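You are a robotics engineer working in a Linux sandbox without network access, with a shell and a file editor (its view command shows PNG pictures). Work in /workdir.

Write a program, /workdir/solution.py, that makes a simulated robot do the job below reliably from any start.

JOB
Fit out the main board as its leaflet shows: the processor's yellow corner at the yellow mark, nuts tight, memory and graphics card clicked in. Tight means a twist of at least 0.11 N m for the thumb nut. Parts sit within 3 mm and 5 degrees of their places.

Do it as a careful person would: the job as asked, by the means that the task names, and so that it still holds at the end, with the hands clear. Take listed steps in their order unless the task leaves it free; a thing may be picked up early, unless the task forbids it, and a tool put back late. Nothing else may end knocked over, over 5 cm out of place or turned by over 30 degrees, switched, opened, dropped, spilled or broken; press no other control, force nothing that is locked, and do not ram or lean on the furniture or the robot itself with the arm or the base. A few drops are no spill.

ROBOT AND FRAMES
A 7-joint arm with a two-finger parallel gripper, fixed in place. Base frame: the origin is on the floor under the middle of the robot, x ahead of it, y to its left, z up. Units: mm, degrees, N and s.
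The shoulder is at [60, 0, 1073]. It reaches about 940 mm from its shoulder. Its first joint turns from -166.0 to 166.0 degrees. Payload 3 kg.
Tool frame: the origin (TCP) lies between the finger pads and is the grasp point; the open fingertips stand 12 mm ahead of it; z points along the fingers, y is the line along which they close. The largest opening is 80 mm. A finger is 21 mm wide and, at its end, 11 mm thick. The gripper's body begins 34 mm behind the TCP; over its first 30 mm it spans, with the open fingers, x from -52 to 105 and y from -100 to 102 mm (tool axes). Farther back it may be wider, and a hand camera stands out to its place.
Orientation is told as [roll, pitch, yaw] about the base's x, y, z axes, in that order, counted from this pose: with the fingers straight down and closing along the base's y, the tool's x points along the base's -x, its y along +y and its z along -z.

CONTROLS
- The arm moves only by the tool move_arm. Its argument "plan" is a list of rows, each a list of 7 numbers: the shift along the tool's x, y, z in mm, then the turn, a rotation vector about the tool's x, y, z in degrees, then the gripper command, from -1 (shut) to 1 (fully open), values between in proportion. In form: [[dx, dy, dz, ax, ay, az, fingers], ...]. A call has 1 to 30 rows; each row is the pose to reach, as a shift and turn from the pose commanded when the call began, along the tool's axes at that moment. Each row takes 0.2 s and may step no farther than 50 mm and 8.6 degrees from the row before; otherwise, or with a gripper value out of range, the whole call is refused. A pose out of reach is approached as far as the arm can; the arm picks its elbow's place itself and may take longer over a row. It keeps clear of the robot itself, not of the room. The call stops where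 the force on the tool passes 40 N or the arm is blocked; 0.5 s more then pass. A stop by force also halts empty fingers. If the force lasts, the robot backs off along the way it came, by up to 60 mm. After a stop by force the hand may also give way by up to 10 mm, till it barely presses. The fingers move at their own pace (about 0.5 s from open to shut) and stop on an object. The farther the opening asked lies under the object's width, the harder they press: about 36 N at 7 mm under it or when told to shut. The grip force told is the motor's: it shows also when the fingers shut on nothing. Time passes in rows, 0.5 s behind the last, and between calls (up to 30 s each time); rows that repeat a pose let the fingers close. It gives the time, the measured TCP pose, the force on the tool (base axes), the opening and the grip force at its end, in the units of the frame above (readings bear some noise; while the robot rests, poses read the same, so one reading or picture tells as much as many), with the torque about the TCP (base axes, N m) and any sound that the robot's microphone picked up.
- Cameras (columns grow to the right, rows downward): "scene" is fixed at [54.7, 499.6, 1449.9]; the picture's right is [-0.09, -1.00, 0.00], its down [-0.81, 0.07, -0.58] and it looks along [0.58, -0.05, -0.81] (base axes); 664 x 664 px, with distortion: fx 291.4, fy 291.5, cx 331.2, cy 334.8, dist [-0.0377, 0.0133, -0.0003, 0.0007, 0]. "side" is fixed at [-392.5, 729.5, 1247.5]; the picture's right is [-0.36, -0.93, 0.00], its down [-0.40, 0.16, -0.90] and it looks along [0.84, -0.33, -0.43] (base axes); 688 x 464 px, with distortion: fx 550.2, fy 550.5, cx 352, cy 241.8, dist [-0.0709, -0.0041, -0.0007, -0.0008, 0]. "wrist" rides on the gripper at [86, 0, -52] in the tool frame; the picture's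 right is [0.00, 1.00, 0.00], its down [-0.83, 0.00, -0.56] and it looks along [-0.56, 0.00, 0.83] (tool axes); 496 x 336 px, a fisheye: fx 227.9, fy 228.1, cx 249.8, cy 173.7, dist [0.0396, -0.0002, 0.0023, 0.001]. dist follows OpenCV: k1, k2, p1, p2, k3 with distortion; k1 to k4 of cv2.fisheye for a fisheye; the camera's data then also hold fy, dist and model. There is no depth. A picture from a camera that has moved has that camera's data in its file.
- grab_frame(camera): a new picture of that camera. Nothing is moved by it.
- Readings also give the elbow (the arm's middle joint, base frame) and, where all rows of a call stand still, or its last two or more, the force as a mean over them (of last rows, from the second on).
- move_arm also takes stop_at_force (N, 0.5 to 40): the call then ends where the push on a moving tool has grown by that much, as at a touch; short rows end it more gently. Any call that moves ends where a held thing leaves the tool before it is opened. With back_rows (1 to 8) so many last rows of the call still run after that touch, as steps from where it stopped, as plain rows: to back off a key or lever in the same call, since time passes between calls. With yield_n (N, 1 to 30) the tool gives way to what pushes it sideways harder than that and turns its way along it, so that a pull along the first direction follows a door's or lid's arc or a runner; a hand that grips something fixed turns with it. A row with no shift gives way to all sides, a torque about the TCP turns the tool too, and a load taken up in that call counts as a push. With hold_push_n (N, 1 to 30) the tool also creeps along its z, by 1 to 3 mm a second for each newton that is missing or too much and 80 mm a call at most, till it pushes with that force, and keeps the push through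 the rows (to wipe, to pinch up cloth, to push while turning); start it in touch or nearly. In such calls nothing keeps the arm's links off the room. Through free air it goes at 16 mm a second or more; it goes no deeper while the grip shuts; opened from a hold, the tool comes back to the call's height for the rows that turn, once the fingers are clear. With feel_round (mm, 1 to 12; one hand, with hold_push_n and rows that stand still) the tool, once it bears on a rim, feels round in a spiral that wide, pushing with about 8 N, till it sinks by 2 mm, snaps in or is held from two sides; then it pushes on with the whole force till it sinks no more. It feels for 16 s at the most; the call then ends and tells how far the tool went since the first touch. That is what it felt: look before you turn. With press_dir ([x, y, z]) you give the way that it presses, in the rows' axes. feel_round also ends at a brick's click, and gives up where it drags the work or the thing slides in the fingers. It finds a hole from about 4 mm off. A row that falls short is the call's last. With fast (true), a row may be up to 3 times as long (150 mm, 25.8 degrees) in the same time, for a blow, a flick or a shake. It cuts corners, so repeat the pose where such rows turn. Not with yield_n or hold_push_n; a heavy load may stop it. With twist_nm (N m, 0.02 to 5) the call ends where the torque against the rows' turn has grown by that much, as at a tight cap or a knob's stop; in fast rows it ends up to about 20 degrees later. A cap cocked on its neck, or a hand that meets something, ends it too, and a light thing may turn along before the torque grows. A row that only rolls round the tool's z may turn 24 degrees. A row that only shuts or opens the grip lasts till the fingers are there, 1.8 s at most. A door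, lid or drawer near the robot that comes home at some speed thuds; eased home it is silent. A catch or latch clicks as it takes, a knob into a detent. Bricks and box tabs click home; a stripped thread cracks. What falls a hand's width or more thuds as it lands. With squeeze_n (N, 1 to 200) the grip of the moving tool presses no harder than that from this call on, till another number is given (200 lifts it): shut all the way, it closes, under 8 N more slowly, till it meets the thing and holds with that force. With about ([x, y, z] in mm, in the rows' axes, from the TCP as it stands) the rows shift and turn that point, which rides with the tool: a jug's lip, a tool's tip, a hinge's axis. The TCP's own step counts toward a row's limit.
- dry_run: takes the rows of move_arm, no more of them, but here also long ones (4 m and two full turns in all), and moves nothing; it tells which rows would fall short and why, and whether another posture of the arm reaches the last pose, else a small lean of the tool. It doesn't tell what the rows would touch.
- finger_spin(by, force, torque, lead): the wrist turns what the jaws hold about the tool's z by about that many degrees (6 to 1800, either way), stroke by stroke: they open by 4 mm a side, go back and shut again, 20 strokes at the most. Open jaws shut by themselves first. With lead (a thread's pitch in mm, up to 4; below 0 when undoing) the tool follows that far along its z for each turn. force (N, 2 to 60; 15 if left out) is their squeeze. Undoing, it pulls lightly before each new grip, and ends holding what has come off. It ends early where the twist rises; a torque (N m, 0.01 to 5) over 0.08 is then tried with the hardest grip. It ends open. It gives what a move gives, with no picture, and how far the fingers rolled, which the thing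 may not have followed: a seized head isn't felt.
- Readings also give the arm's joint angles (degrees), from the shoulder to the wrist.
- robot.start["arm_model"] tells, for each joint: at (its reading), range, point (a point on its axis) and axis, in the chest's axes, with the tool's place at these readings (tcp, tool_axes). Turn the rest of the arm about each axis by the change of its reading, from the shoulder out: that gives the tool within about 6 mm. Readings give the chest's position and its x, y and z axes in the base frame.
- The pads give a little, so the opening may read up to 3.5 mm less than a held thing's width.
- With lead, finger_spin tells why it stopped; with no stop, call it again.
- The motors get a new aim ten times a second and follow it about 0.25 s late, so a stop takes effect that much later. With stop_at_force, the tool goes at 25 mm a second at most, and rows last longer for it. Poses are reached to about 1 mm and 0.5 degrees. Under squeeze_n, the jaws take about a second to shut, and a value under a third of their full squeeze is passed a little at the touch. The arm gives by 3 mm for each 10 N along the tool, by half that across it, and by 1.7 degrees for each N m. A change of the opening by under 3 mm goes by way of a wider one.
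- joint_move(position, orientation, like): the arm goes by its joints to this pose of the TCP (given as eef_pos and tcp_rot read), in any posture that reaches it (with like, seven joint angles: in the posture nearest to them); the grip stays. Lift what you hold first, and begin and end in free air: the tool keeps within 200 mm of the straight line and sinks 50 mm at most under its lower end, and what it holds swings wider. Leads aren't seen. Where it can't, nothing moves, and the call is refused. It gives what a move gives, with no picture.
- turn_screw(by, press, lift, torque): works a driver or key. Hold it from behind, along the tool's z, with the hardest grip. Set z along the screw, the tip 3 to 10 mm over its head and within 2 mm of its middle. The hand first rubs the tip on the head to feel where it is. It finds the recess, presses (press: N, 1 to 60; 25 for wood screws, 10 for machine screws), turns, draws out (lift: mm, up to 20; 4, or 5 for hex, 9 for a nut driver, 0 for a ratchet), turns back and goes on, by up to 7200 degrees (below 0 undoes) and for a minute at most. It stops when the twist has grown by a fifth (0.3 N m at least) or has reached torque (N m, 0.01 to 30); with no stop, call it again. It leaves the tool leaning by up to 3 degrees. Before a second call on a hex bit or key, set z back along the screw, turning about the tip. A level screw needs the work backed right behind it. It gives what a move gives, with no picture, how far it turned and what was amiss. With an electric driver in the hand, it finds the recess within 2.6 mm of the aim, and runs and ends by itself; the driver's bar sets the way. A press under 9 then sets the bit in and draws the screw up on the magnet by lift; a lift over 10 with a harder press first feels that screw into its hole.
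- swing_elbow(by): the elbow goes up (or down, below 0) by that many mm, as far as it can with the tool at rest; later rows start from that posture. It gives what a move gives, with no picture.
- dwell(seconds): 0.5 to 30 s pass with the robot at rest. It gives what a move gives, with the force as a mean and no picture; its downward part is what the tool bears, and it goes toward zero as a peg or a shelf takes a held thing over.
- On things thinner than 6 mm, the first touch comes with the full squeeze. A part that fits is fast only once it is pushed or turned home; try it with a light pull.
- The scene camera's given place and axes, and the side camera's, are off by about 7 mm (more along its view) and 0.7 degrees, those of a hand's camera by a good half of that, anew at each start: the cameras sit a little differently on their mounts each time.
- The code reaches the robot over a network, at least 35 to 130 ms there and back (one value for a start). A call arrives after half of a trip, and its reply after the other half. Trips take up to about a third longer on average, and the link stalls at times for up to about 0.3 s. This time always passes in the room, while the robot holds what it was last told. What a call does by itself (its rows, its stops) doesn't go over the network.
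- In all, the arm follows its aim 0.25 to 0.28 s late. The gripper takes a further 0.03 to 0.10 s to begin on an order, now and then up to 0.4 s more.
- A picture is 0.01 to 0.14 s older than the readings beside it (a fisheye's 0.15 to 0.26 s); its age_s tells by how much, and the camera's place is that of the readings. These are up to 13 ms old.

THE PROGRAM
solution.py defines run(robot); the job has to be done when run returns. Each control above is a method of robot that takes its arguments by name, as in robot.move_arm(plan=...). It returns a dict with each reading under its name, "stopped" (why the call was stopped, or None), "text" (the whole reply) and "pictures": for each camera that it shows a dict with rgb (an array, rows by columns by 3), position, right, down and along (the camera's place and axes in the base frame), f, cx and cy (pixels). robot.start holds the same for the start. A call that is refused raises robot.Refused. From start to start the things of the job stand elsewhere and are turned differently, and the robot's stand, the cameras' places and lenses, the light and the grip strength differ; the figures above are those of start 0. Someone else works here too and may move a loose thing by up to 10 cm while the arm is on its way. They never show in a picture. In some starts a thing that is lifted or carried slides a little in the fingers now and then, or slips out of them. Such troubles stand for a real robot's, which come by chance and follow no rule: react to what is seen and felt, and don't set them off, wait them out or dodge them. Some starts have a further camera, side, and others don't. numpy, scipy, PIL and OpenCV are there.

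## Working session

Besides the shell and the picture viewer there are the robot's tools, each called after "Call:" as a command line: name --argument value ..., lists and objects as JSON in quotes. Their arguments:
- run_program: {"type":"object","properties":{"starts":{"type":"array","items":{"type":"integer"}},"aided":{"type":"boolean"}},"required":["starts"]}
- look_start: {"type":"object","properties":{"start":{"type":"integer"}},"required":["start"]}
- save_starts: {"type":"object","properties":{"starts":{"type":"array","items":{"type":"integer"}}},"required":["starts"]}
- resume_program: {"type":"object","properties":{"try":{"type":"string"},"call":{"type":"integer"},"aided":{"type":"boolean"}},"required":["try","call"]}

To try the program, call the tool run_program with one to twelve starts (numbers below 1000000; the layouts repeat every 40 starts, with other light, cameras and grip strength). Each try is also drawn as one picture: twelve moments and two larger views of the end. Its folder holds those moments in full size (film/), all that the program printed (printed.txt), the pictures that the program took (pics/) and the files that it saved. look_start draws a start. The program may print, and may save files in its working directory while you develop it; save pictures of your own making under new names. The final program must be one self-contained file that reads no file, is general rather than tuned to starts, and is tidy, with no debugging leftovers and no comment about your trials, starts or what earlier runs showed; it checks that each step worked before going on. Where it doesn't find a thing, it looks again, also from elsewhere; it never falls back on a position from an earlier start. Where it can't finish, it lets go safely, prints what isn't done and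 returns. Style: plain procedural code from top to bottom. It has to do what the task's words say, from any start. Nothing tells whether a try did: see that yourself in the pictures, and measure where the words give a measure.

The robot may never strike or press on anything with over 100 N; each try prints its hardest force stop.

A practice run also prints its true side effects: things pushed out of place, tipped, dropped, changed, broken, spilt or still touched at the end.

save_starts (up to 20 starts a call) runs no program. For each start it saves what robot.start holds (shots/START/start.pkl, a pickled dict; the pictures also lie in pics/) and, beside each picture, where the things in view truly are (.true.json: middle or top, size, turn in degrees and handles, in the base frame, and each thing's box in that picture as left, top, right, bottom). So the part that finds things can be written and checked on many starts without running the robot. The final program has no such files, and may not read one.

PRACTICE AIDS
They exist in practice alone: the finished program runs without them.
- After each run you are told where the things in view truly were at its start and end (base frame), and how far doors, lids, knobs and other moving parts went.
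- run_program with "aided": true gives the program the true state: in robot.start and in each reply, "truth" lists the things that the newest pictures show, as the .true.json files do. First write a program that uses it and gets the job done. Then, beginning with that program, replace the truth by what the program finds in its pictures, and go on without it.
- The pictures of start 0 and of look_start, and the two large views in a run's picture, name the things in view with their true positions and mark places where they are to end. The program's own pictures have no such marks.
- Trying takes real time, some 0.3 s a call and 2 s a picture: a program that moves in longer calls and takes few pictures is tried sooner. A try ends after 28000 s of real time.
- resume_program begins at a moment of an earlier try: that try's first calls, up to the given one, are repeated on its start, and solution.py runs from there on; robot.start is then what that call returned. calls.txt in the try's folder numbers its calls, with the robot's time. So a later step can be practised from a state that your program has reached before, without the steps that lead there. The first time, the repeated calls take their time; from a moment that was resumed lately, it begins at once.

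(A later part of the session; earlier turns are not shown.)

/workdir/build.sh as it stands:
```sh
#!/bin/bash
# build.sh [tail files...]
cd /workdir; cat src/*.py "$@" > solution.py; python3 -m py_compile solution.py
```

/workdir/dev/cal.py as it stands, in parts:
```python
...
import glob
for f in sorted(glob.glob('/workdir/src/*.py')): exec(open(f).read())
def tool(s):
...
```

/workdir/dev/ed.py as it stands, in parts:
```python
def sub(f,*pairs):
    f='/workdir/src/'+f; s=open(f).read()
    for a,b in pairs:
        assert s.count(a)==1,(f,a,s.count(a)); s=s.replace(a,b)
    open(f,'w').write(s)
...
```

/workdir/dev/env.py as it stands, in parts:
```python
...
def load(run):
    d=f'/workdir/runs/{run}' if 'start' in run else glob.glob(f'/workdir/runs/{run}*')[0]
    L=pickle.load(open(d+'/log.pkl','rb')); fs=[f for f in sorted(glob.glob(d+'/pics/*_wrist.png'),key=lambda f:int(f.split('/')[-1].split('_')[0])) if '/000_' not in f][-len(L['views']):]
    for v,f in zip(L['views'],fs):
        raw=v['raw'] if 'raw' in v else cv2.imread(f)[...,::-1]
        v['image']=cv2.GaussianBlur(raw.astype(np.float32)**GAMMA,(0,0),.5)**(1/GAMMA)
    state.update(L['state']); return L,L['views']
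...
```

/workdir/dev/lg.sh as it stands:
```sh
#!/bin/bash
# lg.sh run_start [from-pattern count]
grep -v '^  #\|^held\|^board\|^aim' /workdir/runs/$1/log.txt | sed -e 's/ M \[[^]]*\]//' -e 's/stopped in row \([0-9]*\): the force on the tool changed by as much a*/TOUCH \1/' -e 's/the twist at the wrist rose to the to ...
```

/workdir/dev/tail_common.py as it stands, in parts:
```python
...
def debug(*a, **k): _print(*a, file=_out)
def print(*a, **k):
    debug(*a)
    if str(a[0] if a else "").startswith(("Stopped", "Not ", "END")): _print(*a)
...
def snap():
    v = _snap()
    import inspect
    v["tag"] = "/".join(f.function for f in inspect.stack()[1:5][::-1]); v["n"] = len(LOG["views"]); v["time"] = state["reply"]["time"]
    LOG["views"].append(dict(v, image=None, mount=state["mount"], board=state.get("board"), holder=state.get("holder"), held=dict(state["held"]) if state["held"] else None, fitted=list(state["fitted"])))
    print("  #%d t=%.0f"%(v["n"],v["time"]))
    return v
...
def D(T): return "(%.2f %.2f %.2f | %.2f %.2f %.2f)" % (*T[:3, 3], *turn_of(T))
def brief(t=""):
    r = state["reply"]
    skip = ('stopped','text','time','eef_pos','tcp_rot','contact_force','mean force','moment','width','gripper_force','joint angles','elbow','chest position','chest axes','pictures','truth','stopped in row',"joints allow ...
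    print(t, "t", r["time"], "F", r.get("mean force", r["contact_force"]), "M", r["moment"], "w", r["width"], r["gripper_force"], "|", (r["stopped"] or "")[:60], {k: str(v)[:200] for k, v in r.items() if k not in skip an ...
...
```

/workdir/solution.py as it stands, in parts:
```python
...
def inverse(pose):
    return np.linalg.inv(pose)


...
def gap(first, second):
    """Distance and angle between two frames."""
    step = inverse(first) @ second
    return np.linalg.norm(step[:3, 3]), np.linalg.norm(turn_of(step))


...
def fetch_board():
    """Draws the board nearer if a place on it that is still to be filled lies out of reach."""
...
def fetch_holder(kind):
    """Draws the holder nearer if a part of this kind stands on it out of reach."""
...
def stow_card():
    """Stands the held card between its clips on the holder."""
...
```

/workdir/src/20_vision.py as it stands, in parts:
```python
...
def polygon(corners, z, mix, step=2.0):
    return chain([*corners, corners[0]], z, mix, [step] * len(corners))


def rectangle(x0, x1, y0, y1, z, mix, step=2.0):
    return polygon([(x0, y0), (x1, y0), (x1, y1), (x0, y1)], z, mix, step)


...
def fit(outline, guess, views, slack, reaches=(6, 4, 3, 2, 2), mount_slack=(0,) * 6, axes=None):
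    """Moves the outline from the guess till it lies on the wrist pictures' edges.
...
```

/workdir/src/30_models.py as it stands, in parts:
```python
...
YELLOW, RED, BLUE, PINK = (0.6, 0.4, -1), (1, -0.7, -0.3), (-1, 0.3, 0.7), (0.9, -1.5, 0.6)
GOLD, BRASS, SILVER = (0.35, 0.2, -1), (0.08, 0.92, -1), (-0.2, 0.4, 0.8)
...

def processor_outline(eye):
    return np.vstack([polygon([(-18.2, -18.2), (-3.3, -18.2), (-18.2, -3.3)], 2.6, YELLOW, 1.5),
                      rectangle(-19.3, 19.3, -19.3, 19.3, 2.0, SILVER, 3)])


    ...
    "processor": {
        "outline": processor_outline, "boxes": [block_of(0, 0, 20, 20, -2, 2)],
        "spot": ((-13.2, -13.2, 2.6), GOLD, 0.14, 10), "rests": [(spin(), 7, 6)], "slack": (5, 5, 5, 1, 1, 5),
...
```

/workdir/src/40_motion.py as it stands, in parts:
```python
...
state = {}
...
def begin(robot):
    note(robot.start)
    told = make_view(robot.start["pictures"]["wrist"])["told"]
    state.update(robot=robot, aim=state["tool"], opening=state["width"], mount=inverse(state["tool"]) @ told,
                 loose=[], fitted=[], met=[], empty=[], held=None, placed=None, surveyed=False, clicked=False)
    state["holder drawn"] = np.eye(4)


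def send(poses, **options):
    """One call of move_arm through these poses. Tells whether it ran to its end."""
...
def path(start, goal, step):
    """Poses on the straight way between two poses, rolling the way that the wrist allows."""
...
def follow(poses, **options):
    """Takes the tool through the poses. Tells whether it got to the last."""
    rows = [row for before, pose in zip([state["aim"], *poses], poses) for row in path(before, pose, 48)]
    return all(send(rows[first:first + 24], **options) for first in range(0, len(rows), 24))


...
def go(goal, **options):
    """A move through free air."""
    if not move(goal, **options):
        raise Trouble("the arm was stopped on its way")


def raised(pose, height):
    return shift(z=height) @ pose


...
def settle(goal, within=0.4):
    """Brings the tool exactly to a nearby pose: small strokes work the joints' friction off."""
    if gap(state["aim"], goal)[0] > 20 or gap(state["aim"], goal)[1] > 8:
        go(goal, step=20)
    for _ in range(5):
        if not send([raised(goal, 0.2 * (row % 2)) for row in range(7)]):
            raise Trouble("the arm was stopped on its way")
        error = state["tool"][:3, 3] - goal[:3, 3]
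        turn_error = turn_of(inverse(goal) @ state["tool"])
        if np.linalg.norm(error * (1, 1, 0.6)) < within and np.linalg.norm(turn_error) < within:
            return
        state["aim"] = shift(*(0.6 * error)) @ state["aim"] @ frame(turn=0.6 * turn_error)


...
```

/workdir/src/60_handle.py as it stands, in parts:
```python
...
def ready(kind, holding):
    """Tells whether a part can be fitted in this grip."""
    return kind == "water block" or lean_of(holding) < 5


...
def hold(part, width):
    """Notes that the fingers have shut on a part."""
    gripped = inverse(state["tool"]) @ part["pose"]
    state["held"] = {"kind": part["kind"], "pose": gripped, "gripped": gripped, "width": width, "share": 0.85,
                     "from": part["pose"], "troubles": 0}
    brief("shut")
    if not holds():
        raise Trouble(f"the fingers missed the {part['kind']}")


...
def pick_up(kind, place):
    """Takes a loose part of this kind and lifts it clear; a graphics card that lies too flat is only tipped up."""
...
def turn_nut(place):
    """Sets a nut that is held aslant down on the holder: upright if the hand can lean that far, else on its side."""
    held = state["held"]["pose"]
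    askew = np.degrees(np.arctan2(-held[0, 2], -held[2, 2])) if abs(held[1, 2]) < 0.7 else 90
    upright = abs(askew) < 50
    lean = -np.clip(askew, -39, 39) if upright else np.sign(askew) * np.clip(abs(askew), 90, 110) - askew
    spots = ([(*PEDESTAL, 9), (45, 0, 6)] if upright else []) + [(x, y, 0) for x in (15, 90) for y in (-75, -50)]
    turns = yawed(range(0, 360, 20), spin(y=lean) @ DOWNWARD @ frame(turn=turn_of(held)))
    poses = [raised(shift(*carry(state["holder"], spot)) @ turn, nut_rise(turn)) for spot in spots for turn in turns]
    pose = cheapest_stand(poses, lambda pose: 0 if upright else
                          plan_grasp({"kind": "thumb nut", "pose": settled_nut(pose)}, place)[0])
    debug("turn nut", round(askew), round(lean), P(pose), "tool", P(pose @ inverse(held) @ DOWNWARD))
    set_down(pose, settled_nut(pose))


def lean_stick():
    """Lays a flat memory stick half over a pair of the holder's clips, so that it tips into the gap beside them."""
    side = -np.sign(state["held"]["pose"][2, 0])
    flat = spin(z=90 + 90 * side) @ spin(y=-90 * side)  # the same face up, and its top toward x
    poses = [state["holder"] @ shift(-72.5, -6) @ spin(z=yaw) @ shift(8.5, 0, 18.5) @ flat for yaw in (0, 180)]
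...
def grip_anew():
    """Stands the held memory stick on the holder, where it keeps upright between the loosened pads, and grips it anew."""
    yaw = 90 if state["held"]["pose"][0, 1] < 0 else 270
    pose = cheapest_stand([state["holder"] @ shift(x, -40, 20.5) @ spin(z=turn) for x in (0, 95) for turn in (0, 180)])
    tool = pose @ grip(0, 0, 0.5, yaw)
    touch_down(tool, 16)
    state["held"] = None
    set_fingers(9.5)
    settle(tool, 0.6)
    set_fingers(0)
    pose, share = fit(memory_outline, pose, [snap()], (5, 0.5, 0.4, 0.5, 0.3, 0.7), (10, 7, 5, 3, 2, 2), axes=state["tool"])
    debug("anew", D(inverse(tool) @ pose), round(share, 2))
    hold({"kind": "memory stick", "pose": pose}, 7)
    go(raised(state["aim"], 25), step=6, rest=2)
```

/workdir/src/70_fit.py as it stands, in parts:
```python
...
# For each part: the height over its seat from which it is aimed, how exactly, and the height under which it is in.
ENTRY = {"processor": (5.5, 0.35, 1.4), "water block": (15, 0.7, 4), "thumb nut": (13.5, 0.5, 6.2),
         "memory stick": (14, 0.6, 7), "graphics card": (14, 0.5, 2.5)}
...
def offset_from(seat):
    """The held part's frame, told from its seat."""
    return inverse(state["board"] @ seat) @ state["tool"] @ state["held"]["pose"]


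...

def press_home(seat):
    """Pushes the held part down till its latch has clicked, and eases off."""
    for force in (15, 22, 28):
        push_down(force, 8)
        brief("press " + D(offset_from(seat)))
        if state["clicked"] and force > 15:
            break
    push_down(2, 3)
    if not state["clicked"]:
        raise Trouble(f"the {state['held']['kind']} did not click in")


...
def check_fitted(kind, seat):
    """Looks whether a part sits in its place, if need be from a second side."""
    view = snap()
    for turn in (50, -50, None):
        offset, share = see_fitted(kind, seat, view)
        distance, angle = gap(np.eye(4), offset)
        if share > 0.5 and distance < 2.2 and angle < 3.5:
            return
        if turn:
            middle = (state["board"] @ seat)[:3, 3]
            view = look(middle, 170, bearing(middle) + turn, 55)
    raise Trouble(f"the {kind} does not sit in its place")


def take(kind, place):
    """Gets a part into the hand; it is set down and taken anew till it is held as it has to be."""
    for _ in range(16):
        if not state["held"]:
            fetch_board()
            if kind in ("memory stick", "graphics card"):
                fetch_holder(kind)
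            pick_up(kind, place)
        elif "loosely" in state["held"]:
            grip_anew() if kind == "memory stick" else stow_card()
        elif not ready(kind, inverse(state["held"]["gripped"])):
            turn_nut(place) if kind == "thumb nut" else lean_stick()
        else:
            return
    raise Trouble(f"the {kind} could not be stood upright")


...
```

```bash
cd /workdir && dev/lg.sh 028_start12 | sed -n '/t 1232/,$p' | head -5; grep -n -A14 "#77 t" runs/028_start12/log.txt | cut -c1-200; dev/lg.sh 028_start18 | grep -B6 -A16 "fingers missed"; dev/lg.sh 028_start17 | grep -B4 -A12 "TROUBLE"; dev/lg.sh 028_start9 | grep -B4 -A8 "TROUBLE"
```

```text
278:  #77 t=1262
279-see thumb nut (175.18 652.22 747.97 | yaw 51.43 tilt 89.99) [0.84, 0.82] 
280-grasp thumb nut 185 (0.00 9.00 0.00 | 0.00 127.28 -127.28) w 26 38 tool (175.18 652.23 756.97 | yaw 51.45 tilt 0.01)
281-  #78 t=1269
282-see thumb nut (175.40 652.38 748.26 | yaw 50.27 tilt 89.97) [0.64, 0.63] 
283-shut t 1289.6 F [-5.37, -4.22, 15.34] M [0.36, -0.57, -0.05] w 25.2 22.8 |  
284-turn nut 90 0 (441.17 518.98 756.89 | yaw -17.09 tilt 90.07) tool (440.06 519.27 768.23 | yaw 80.00 tilt 0.00)
285-touch down (2.19 -3.57 -0.27 | -0.60 1.30 0.21) t 1305.2 F [1.0, 0.4, -0.4] M [-0.01, 0.0, -0.02] w 25.2 23.5 | stopped in row 5: the force on the tool changed by as much a 
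286-  #79 t=1310
287-  #80 t=1315
288-see thumb nut (442.57 515.84 757.36 | yaw 79.92 tilt 89.99) [0.7, 0.71] 
289-grasp thumb nut 88 (0.00 10.41 11.09 | 102.80 102.80 -39.46) w 15 27 tool (453.49 513.90 767.77 | yaw -10.05 tilt 47.99)
290-  #81 t=1322
291-see thumb nut (443.69 515.51 757.47 | yaw 79.13 tilt 89.98) [0.68, 0.65] 
292-shut t 1338.8 F [-0.23, 0.15, -0.03] M [0.0, 0.01, -0.01] w 14.1 23.6 |  
fitted? water block (0.52 -0.60 0.31 | -0.01 -0.10 -0.08) 0.87
===== thumb nut
see thumb nut (361.88 493.67 761.98 | yaw 0.00 tilt 0.02) [0.93, 0.92] 
grasp thumb nut 0 (0.00 0.00 7.00 | 109.58 -142.80 -0.00) w 15 27 tool (361.88 493.67 768.98 | yaw 75.00 tilt 0.02)
see thumb nut (361.97 493.67 762.02 | yaw 0.01 tilt 0.05) [0.92, 0.9] 
shut t 147.9 F [0.12, -0.06, -0.1] w 0.0 31.6 |  
TROUBLE the fingers missed the thumb nut
 t 147.9 F [0.12, -0.06, -0.1] w 0.0 31.6 |  
holder (447.88 548.02 748.99 | yaw -44.99 tilt 0.00) 0.49
survey 
   thumb nut (425.06 484.81 761.99 | yaw -0.00 tilt 0.01) 0.85 
   memory stick (409.73 577.95 769.54 | yaw -45.05 tilt 0.00) 0.85 
   memory stick (373.86 613.69 769.50 | yaw -45.90 tilt 0.01) 0.85 
   thumb nut (221.65 563.82 753.00 | yaw 0.00 tilt 0.01) 0.84 
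   graphics card (531.14 630.56 805.44 | yaw -45.08 tilt 0.62) 0.83 
   thumb nut (309.78 629.82 753.02 | yaw -0.00 tilt 0.03) 0.76 
   thumb nut (271.67 471.84 753.00 | yaw -0.00 tilt 0.00) 0.73
see thumb nut (424.66 484.66 761.96 | yaw -0.00 tilt 0.02) [0.9, 0.88] 
grasp thumb nut 0 (0.00 0.00 7.00 | 109.58 -142.80 -0.00) w 15 27 tool (424.66 484.66 768.96 | yaw 75.00 tilt 0.02)
see thumb nut (424.80 484.71 761.99 | yaw -0.01 tilt 0.12) [0.86, 0.84] 
shut t 187.8 F [-0.07, 0.02, 0.02] w 14.8 41.0 |  
down (0.13 -0.40 4.29 | 0.15 0.14 -0.36) t 208.9 F [0.7, -1.3, -0.8] w 14.6 40.5 | TOUCH 10 
spin {'by': 1200.0, 'force': 20, 'torque': 0.08} (0.29 -0.52 20.24 | -1.08 0.25 -25.75) t 272.2 F [0.09, 0.19, -0.15] w 24.6 0.2 |  {rolled: '1000.0', 'strokes': '7'}
===== thumb nut
see thumb nut (266.38 462.48 761.96 | yaw -0.00 tilt 0.06) [0.94, 0.91] 
grasp thumb nut 0 (0.00 0.00 7.00 | 109.58 -142.80 -0.00) w 15 27 tool (266.39 462.48 768.96 | yaw 75.00 tilt 0.06)
see thumb nut (266.36 462.52 761.91 | yaw -0.00 tilt 0.11) [0.48, 0.13] 
TROUBLE the thumb nut is no longer where it was seen
 t 720.1 F [0.25, 0.28, -0.4] w 27.3 0.2 |  
holder (404.18 540.51 748.99 | yaw -50.15 tilt 0.00) 0.57
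survey 
   thumb nut (343.43 315.49 752.98 | yaw 0.00 tilt 0.04) 0.90 
   thumb nut (316.64 469.80 762.01 | yaw -0.00 tilt 0.01) 0.90 
   graphics card (494.89 615.29 805.19 | yaw -50.53 tilt 0.52) 0.88 
   memory stick (336.98 612.64 769.52 | yaw -50.16 tilt 0.01) 0.81 
   memory stick (369.32 574.23 769.47 | yaw -49.97 tilt 0.01) 0.77
see thumb nut (316.15 470.19 761.97 | yaw 0.00 tilt 0.01) [0.93, 0.92] 
grasp thumb nut 15 (0.00 0.00 7.00 | 109.58 -142.80 -0.00) w 15 27 tool (316.15 470.19 768.97 | yaw 75.00 tilt 0.01)
see thumb nut (316.26 470.28 762.13 | yaw 0.00 tilt 0.04) [0.91, 0.89] 
shut t 767.5 F [0.0, -0.04, 0.06] w 14.6 35.3 |  
===== thumb nut
see thumb nut (138.43 553.65 762.02 | yaw -0.00 tilt 0.02) [0.92, 0.9] 
grasp thumb nut 1 (0.00 0.00 7.00 | 166.30 -68.88 0.00) w 15 27 tool (138.43 553.65 769.02 | yaw 135.00 tilt 0.02)
see thumb nut (138.45 553.61 762.04 | yaw -0.00 tilt 0.03) [0.46, 0.44] 
TROUBLE the thumb nut is no longer where it was seen
 t 367.5 F [0.01, 0.14, -0.38] w 27.5 0.1 |  
holder (264.54 612.71 748.99 | yaw -45.98 tilt 0.00) 0.59
survey 
   thumb nut (213.64 586.03 762.00 | yaw -0.00 tilt 0.01) 0.92 
   thumb nut (45.42 588.48 752.98 | yaw 0.00 tilt 0.03) 0.90 
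   graphics card (349.20 694.52 805.19 | yaw -46.15 tilt 0.55) 0.87 
   thumb nut (82.70 567.08 752.99 | yaw -0.00 tilt 0.01) 0.86 
   memory stick (191.64 679.55 769.51 | yaw -45.92 tilt 0.01) 0.82 
--
grasp thumb nut 13 (0.00 0.00 12.00 | 173.87 -46.59 0.00) w 15 27 tool (45.82 588.96 764.97 | yaw 150.01 tilt 0.04)
see thumb nut (45.54 588.81 752.98 | yaw 0.02 tilt 0.04) [0.83, 0.81] 
shut t 660.5 F [-0.03, 0.0, -0.15] w 14.7 30.3 |  
   STOP set_in/travel/follow/<genexpr>/send stopped in row 13: the held thing left the tool; the commanded pose is now the measured one None t 665.6 [2.0, -1.3, -0.1] [253.7, 460.2, 833.2]
TROUBLE the arm was stopped on its way
 t 665.6 F [2.0, -1.3, -0.1] w 0.0 21.3 | stopped in row 13: the held thing left the tool; the command 
holder (264.75 613.12 748.99 | yaw -46.05 tilt 0.00) 0.57
survey 
   thumb nut (82.99 567.67 752.99 | yaw -0.00 tilt 0.01) 0.90 
   memory stick (227.22 644.47 769.50 | yaw -45.99 tilt 0.00) 0.89 
   graphics card (349.39 694.70 805.44 | yaw -46.36 tilt 0.60) 0.87 
   thumb nut (147.10 523.85 762.01 | yaw -0.00 tilt 0.00) 0.84 
   memory stick (192.08 679.98 769.54 | yaw -46.01 tilt 0.01) 0.79
--
grasp thumb nut 8 (0.00 0.00 7.00 | 68.88 -166.30 -0.00) w 15 27 tool (146.97 524.25 769.03 | yaw 45.00 tilt 0.04)
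see thumb nut (147.45 523.97 762.45 | yaw -0.00 tilt 0.02) [0.89, 0.87] 
shut t 709.4 F [-0.14, -0.35, 0.11] w 14.9 30.3 |  
   STOP set_in/travel/follow/<genexpr>/send stopped in row 9: the held thing left the tool; the commanded pose is now the measured one None t 713.7 [0.0, 0.0, -0.1] [291.1, 435.9, 825.6]
TROUBLE the arm was stopped on its way
 t 713.7 F [0.0, 0.0, -0.1] w 0.0 23.3 | stopped in row 9: the held thing left the tool; the commande 
holder (264.70 613.09 748.98 | yaw -46.04 tilt 0.00) 0.59
survey 
   memory stick (226.61 643.72 769.50 | yaw -46.00 tilt 0.01) 0.92 
   thumb nut (82.82 567.50 752.99 | yaw -0.00 tilt 0.00) 0.91 
   graphics card (349.40 694.63 805.21 | yaw -46.26 tilt 0.59) 0.88 
   thumb nut (190.40 496.75 762.00 | yaw -0.00 tilt 0.01) 0.84 
   memory stick (192.29 680.17 769.46 | yaw -45.86 tilt 0.02) 0.77
--
grasp thumb nut 4 (0.00 0.00 7.00 | 173.87 -46.59 0.00) w 15 27 tool (190.46 497.80 769.02 | yaw 150.00 tilt 0.04)
see thumb nut (190.36 497.57 762.16 | yaw -0.02 tilt 0.09) [0.89, 0.87] 
shut t 753.8 F [0.06, -0.07, 0.28] w 14.8 29.7 |  
   STOP set_in/travel/follow/<genexpr>/send stopped in row 11: the held thing left the tool; the commanded pose is now the measured one None t 758.6 [0.0, -0.7, 0.3] [387.7, 374.6, 829.6]
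TROUBLE the arm was stopped on its way
 t 758.6 F [0.0, -0.7, 0.3] w 0.2 22.2 | stopped in row 11: the held thing left the tool; the command 
holder (264.79 613.00 748.98 | yaw -46.04 tilt 0.00) 0.6
survey 
   memory stick (227.02 644.16 769.51 | yaw -45.88 tilt 0.01) 0.90 
   thumb nut (82.98 567.53 752.99 | yaw 0.00 tilt 0.01) 0.89 
   graphics card (349.48 694.67 805.34 | yaw -46.42 tilt 0.56) 0.87 
   thumb nut (287.51 436.49 752.99 | yaw -0.00 tilt 0.01) 0.77 
   memory stick (192.37 680.27 769.53 | yaw -45.90 tilt 0.02) 0.75
```

```bash
cd /workdir && python3 - <<'E'
import glob,re,numpy as np,collections
R=collections.defaultdict(list)
for f in glob.glob('runs/02[2-8]_start*/log.txt'):
    L=open(f).read().split('\n')
    for i,l in enumerate(L):
        m=re.match(r'fitted\? (.*?) \((.*?) \| (.*?)\) (.*)',l)
        if m and (i+1<len(L)) and (L[i+1].startswith('=====') or L[i+1].startswith('  #') or L[i+1].startswith('END')):
            a=np.array(m[2].split(),float);b=np.array(m[3].split(),float)
            R[m[1]].append((np.linalg.norm(a),np.linalg.norm(b),float(m[4]),f))
for k,v in R.items():
    A=np.array([x[:3] for x in v]); print(k,len(v),'dist',np.percentile(A[:,0],[50,90,100]).round(2),'ang',np.percentile(A[:,1],[50,90,100]).round(2),'share',np.percentile(A[:,2],[0,10,50]).round(2))
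E
cat dev/layouts.py | head -40; python3 -c "import pyflakes; print('pyflakes')"; python3 -c "
import json;d=json.load(open('/workdir/shots/12/pics/000_scene.true.json'))
for t in (d if isinstance(d,list) else d['things']): print(t)" | cut -c1-220
```

```text
processor 23 dist [0.38 0.57 0.92] ang [0.28 0.38 0.44] share [0.75 0.77 0.8 ]
water block 22 dist [0.58 0.95 1.2 ] ang [0.18 0.34 0.36] share [0.77 0.84 0.88]
thumb nut 152 dist [0.26 0.43 0.83] ang [0.11 0.19 0.37] share [0.64 0.73 0.81]
memory stick 40 dist [0.78 1.13 1.58] ang [0.17 0.52 0.72] share [0.81 0.84 0.89]
graphics card 21 dist [0.42 0.64 0.87] ang [0.28 0.39 0.49] share [0.73 0.74 0.86]
exec(open('/workdir/dev/env.py').read())
import json
def layout(i):
    th={}
    for c in ('scene','wrist','side'):
        for x in json.load(open(f'/workdir/shots/{i}/pics/000_{c}.true.json'))['things']: th[(x['name'],tuple(x['centre']))]=x
    T={}
    for (n,c),x in th.items(): T.setdefault(n,[]).append(shift(*c)@spin(z=x['yaw']))
    M=T['processor'][0]@shift(-59.5,120,-11)
    return T,M
{'name': 'main board', 'centre': [678.0, 387.0, 765.0], 'size': [225.0, 225.0, 50.0], 'yaw': -48.0, 'tilt': 0, 'foot_top_z': [740.0, 790.0], 'box': [364, 280, 474, 355]}
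{'name': 'processor', 'centre': [441.0, 455.0, 760.0], 'size': [40.0, 40.0, 4.0], 'yaw': -45.0, 'tilt': 0, 'foot_top_z': [758.0, 762.0], 'box': [401, 370, 426, 391]}
{'name': 'water block', 'centre': [499.0, 549.0, 767.0], 'size': [93.0, 93.0, 24.0], 'yaw': 121.0, 'tilt': 0, 'foot_top_z': [755.0, 779.0], 'box': [343, 342, 395, 382]}
{'name': 'thumb nut', 'centre': [225.0, 601.0, 753.0], 'size': [16.0, 16.0, 26.0], 'yaw': -19.0, 'tilt': 0, 'foot_top_z': [740.0, 766.0], 'box': [351, 477, 360, 489]}
{'name': 'thumb nut', 'centre': [281.0, 624.0, 753.0], 'size': [16.0, 16.0, 26.0], 'yaw': 43.0, 'tilt': 0, 'foot_top_z': [740.0, 766.0], 'box': [336, 445, 345, 458]}
{'name': 'thumb nut', 'centre': [345.0, 673.0, 753.0], 'size': [16.0, 16.0, 26.0], 'yaw': 171.0, 'tilt': 0, 'foot_top_z': [740.0, 766.0], 'box': [311, 415, 320, 427]}
{'name': 'thumb nut', 'centre': [415.0, 520.0, 762.0], 'size': [16.0, 16.0, 26.0], 'yaw': -160.0, 'tilt': 0, 'foot_top_z': [749.0, 775.0], 'box': [383, 383, 391, 395]}
{'name': 'memory stick', 'centre': [410.0, 648.0, 769.0], 'size': [7.0, 133.0, 41.0], 'yaw': -45.0, 'tilt': 2, 'foot_top_z': [749.0, 790.0], 'box': [306, 368, 351, 414]}
{'name': 'memory stick', 'centre': [445.0, 613.0, 769.0], 'size': [7.0, 133.0, 41.0], 'yaw': -45.0, 'tilt': 2, 'foot_top_z': [749.0, 790.0], 'box': [322, 356, 367, 400]}
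{'name': 'graphics card', 'centre': [565.0, 666.0, 805.0], 'size': [172.0, 37.0, 112.0], 'yaw': -45.0, 'tilt': 0, 'foot_top_z': [749.0, 861.0], 'box': [286, 292, 350, 362]}
{'name': 'parts holder', 'centre': [483.0, 582.0, 759.0], 'size': [245.0, 320.0, 39.0], 'yaw': -45.0, 'tilt': 0, 'foot_top_z': [740.0, 779.0], 'box': [275, 319, 440, 450]}Traceback (most recent call last):
  File "<string>", line 1, in <module>
    import pyflakes; print('pyflakes')
    ^^^^^^^^^^^^^^^
ModuleNotFoundError: No module named 'pyflakes'
```

```bash
cd /workdir && cat dev/ed.py && python3 - <<'E'
import sys; sys.path.insert(0,'dev')
from ed import sub
sub('src/70_fit.py',
 ('"processor": (5.5, 0.35, 1.4)','"processor": (5.5, 0.35, 1.95)'),
 ('distance < 2.2 and angle < 3.5','distance < 2.2 and angle < 1.7'),
 ('''        if not state["held"]:
            fetch_board()
            if kind in ("memory stick", "graphics card"):
                fetch_holder(kind)
            pick_up(kind, place)
        elif "loosely" in state["held"]:
            grip_anew() if kind == "memory stick" else stow_card()
        elif not ready(kind, inverse(state["held"]["gripped"])):
            turn_nut(place) if kind == "thumb nut" else lean_stick()
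        else:
            return
''','''        held = state["held"]
        if not held:
            fetch_board()
            if kind in ("memory stick", "graphics card"):
                fetch_holder(kind)
            pick_up(kind, place)
        elif held["loosely"] and kind == "memory stick":
            grip_anew()
        elif held["loosely"]:
            stow_card()
        elif ready(kind, inverse(held["gripped"])):
            return
        elif kind == "thumb nut":
            turn_nut(place)
        else:
            lean_stick()
'''))
sub('src/60_handle.py',('"from": part["pose"], "troubles": 0}','"from": part["pose"], "loosely": False, "troubles": 0}'))
sub('src/40_motion.py',
 ('''    if gap(state["aim"], goal)[0] > 20 or gap(state["aim"], goal)[1] > 8:
        go(goal, step=20)
    for _ in range(5):
        if not send([raised(goal, 0.2 * (row % 2)) for row in range(7)]):
''','''    for _ in range(5):
        if not follow(path(state["aim"], goal, 5) + [raised(goal, 0.2 * (row % 2)) for row in range(1, 7)]):
'''),
 ('empty=[], held=None, placed=None, surveyed=False, clicked=False)\n    state["holder drawn"] = np.eye(4)\n',
  'empty=[], held=None, placed=None, surveyed=False, clicked=False,\n                 drawn=np.eye(4))\n'))
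E
sed -i 's/state\["holder drawn"\]/state["drawn"]/g' src/*.py
cat > dev/strip.py <<'E'
"""final build: src without debug()/brief() statements"""
import ast, glob, re, sys
parts = [open(f).read().strip("\n") for f in sorted(glob.glob('/workdir/src/*.py'))]
text = "\n\n\n".join(parts) + "\n"
tree = ast.parse(text); drop = set()
for n in ast.walk(tree):
    if isinstance(n, ast.Expr) and isinstance(n.value, ast.Call) and getattr(n.value.func, 'id', '') in ('debug', 'brief'):
        drop |= set(range(n.lineno, n.end_lineno + 1))
text = "".join(l for i, l in enumerate(text.splitlines(True), 1) if i not in drop)
text = re.sub(r"\n{4,}", "\n\n\n", text)
out = sys.argv[1] if len(sys.argv) > 1 else '/workdir/solution.py'
open(out, 'w').write(text)
# unused names, undefined names, long lines
import builtins
tree = ast.parse(text)
top = {n.name for n in tree.body if isinstance(n, (ast.FunctionDef, ast.ClassDef))}
for n in tree.body:
    if isinstance(n, ast.Assign): top |= {x.id for t in n.targets for x in ast.walk(t) if isinstance(x, ast.Name)}
    if isinstance(n, (ast.Import, ast.ImportFrom)): top |= {a.asname or a.name for a in n.names}
loads = [x.id for x in ast.walk(tree) if isinstance(x, ast.Name) and isinstance(x.ctx, ast.Load)]
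print("unused top:", sorted(top - set(loads) - {"run"}))
for f in tree.body:
    if isinstance(f, ast.FunctionDef):
        st = {x.id for x in ast.walk(f) if isinstance(x, ast.Name) and isinstance(x.ctx, ast.Store)} | {a.arg for x in ast.walk(f) if isinstance(x, ast.arguments) for a in x.args + [x.vararg, x.kwarg] if a}
        st |= {x.name for x in ast.walk(f) if isinstance(x, (ast.FunctionDef, ast.ExceptHandler)) and x is not f and x.name}
        ld = {x.id for x in ast.walk(f) if isinstance(x, ast.Name) and isinstance(x.ctx, ast.Load)}
        if st - ld - {"_"}: print("unused in", f.name, st - ld - {"_"})
        if ld - st - top - set(dir(builtins)): print("undefined in", f.name, ld - st - top - set(dir(builtins)))
        if (st & top): print("shadows in", f.name, st & top)
print("lines", text.count("\n"), "longest", max(map(len, text.split("\n"))), "over 120:", sum(len(l) > 120 for l in text.split("\n")))
E
python3 dev/strip.py /tmp/final.py; ./build.sh dev/tail_common.py
```

```text
def sub(f,*pairs):
    f='/workdir/src/'+f; s=open(f).read()
    for a,b in pairs:
        assert s.count(a)==1,(f,a,s.count(a)); s=s.replace(a,b)
    open(f,'w').write(s)
def between(f,a,b,new):
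    f='/workdir/src/'+f; s=open(f).read(); i=s.index(a); j=s.index(b,i) if b else len(s); open(f,'w').write(s[:i]+new+s[j:])
unused top: []
unused in processor_outline {'eye'}
unused in grip_anew {'share'}
unused in press_home {'seat'}
lines 1821 longest 129 over 120: 23
Traceback (most recent call last):
  File "<stdin>", line 3, in <module>
  File "/workdir/dev/ed.py", line 2, in sub
    f='/workdir/src/'+f; s=open(f).read()
                           ~~~~^^^
FileNotFoundError: [Errno 2] No such file or directory: '/workdir/src/src/70_fit.py'
```

```bash
cd /workdir && python3 - <<'E'
import sys; sys.path.insert(0,'dev')
from ed import sub
sub('70_fit.py',
 ('"processor": (5.5, 0.35, 1.4)','"processor": (5.5, 0.35, 1.95)'),
 ('distance < 2.2 and angle < 3.5','distance < 2.2 and angle < 1.7'),
 ('def press_home(seat):','def press_home():'),
 ('        brief("press " + D(offset_from(seat)))\n','        brief("press")\n'),
 ('            press_home(seat)','            press_home()'),
 ('''        if not state["held"]:
            fetch_board()
            if kind in ("memory stick", "graphics card"):
                fetch_holder(kind)
            pick_up(kind, place)
        elif "loosely" in state["held"]:
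            grip_anew() if kind == "memory stick" else stow_card()
        elif not ready(kind, inverse(state["held"]["gripped"])):
            turn_nut(place) if kind == "thumb nut" else lean_stick()
        else:
            return
''','''        held = state["held"]
        if not held:
            fetch_board()
            if kind in ("memory stick", "graphics card"):
                fetch_holder(kind)
            pick_up(kind, place)
        elif held["loosely"] and kind == "memory stick":
            grip_anew()
        elif held["loosely"]:
            stow_card()
        elif ready(kind, inverse(held["gripped"])):
            return
        elif kind == "thumb nut":
            turn_nut(place)
        else:
            lean_stick()
'''))
sub('60_handle.py',('"from": part["pose"], "troubles": 0}','"from": part["pose"], "loosely": False, "troubles": 0}'),
 ('''    pose, share = fit(memory_outline, pose, [snap()], (5, 0.5, 0.4, 0.5, 0.3, 0.7), (10, 7, 5, 3, 2, 2), axes=state["tool"])
    debug("anew", D(inverse(tool) @ pose), round(share, 2))
''','''    pose, _ = fit(memory_outline, pose, [snap()], (5, 0.5, 0.4, 0.5, 0.3, 0.7), (10, 7, 5, 3, 2, 2), axes=state["tool"])
    debug("anew", D(inverse(tool) @ pose), round(_, 2))
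'''))
sub('30_models.py',('def processor_outline(eye):','def processor_outline(_eye):'))
sub('40_motion.py',
 ('''    if gap(state["aim"], goal)[0] > 20 or gap(state["aim"], goal)[1] > 8:
        go(goal, step=20)
    for _ in range(5):
        if not send([raised(goal, 0.2 * (row % 2)) for row in range(7)]):
''','''    for _ in range(5):
        if not follow(path(state["aim"], goal, 5) + [raised(goal, 0.2 * (row % 2)) for row in range(1, 7)]):
'''),
 ('empty=[], held=None, placed=None, surveyed=False, clicked=False)\n    state["drawn"] = np.eye(4)\n',
  'empty=[], held=None, placed=None, surveyed=False, clicked=False,\n                 drawn=np.eye(4))\n'))
E
python3 dev/strip.py /tmp/final.py; ./build.sh dev/tail_common.py; grep -n "drawn" src/*.py | grep state
```

```text
unused top: []
unused in processor_outline {'_eye'}
lines 1824 longest 129 over 120: 22
src/60_handle.py:193:    if not move(withdrawn(tool, 1), step=4, stop_at_force=6) and state["tool"][2, 3] > tool[2, 3] + 1.5:
src/65_drag.py:32:        state["drawn"] = moved @ state["drawn"]
src/65_drag.py:84:    way = -state["drawn"][:3, 3]
```

```bash
cd /workdir && python3 - <<'E'
import sys; sys.path.insert(0,'dev')
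from ed import sub
sub('30_models.py',('''def processor_outline(_eye):
    return np.vstack([polygon([(-18.2, -18.2), (-3.3, -18.2), (-18.2, -3.3)], 2.6, YELLOW, 1.5),
                      rectangle(-19.3, 19.3, -19.3, 19.3, 2.0, SILVER, 3)])
''','''PROCESSOR = np.vstack([polygon([(-18.2, -18.2), (-3.3, -18.2), (-18.2, -3.3)], 2.6, YELLOW, 1.5),
                       rectangle(-19.3, 19.3, -19.3, 19.3, 2.0, SILVER, 3)])
'''),('"outline": processor_outline,','"outline": PROCESSOR,'))
E
grep -n processor_outline src/*.py; python3 dev/strip.py /tmp/final.py; ./build.sh dev/tail_common.py
```

```text
unused top: []
lines 1823 longest 129 over 120: 22
```

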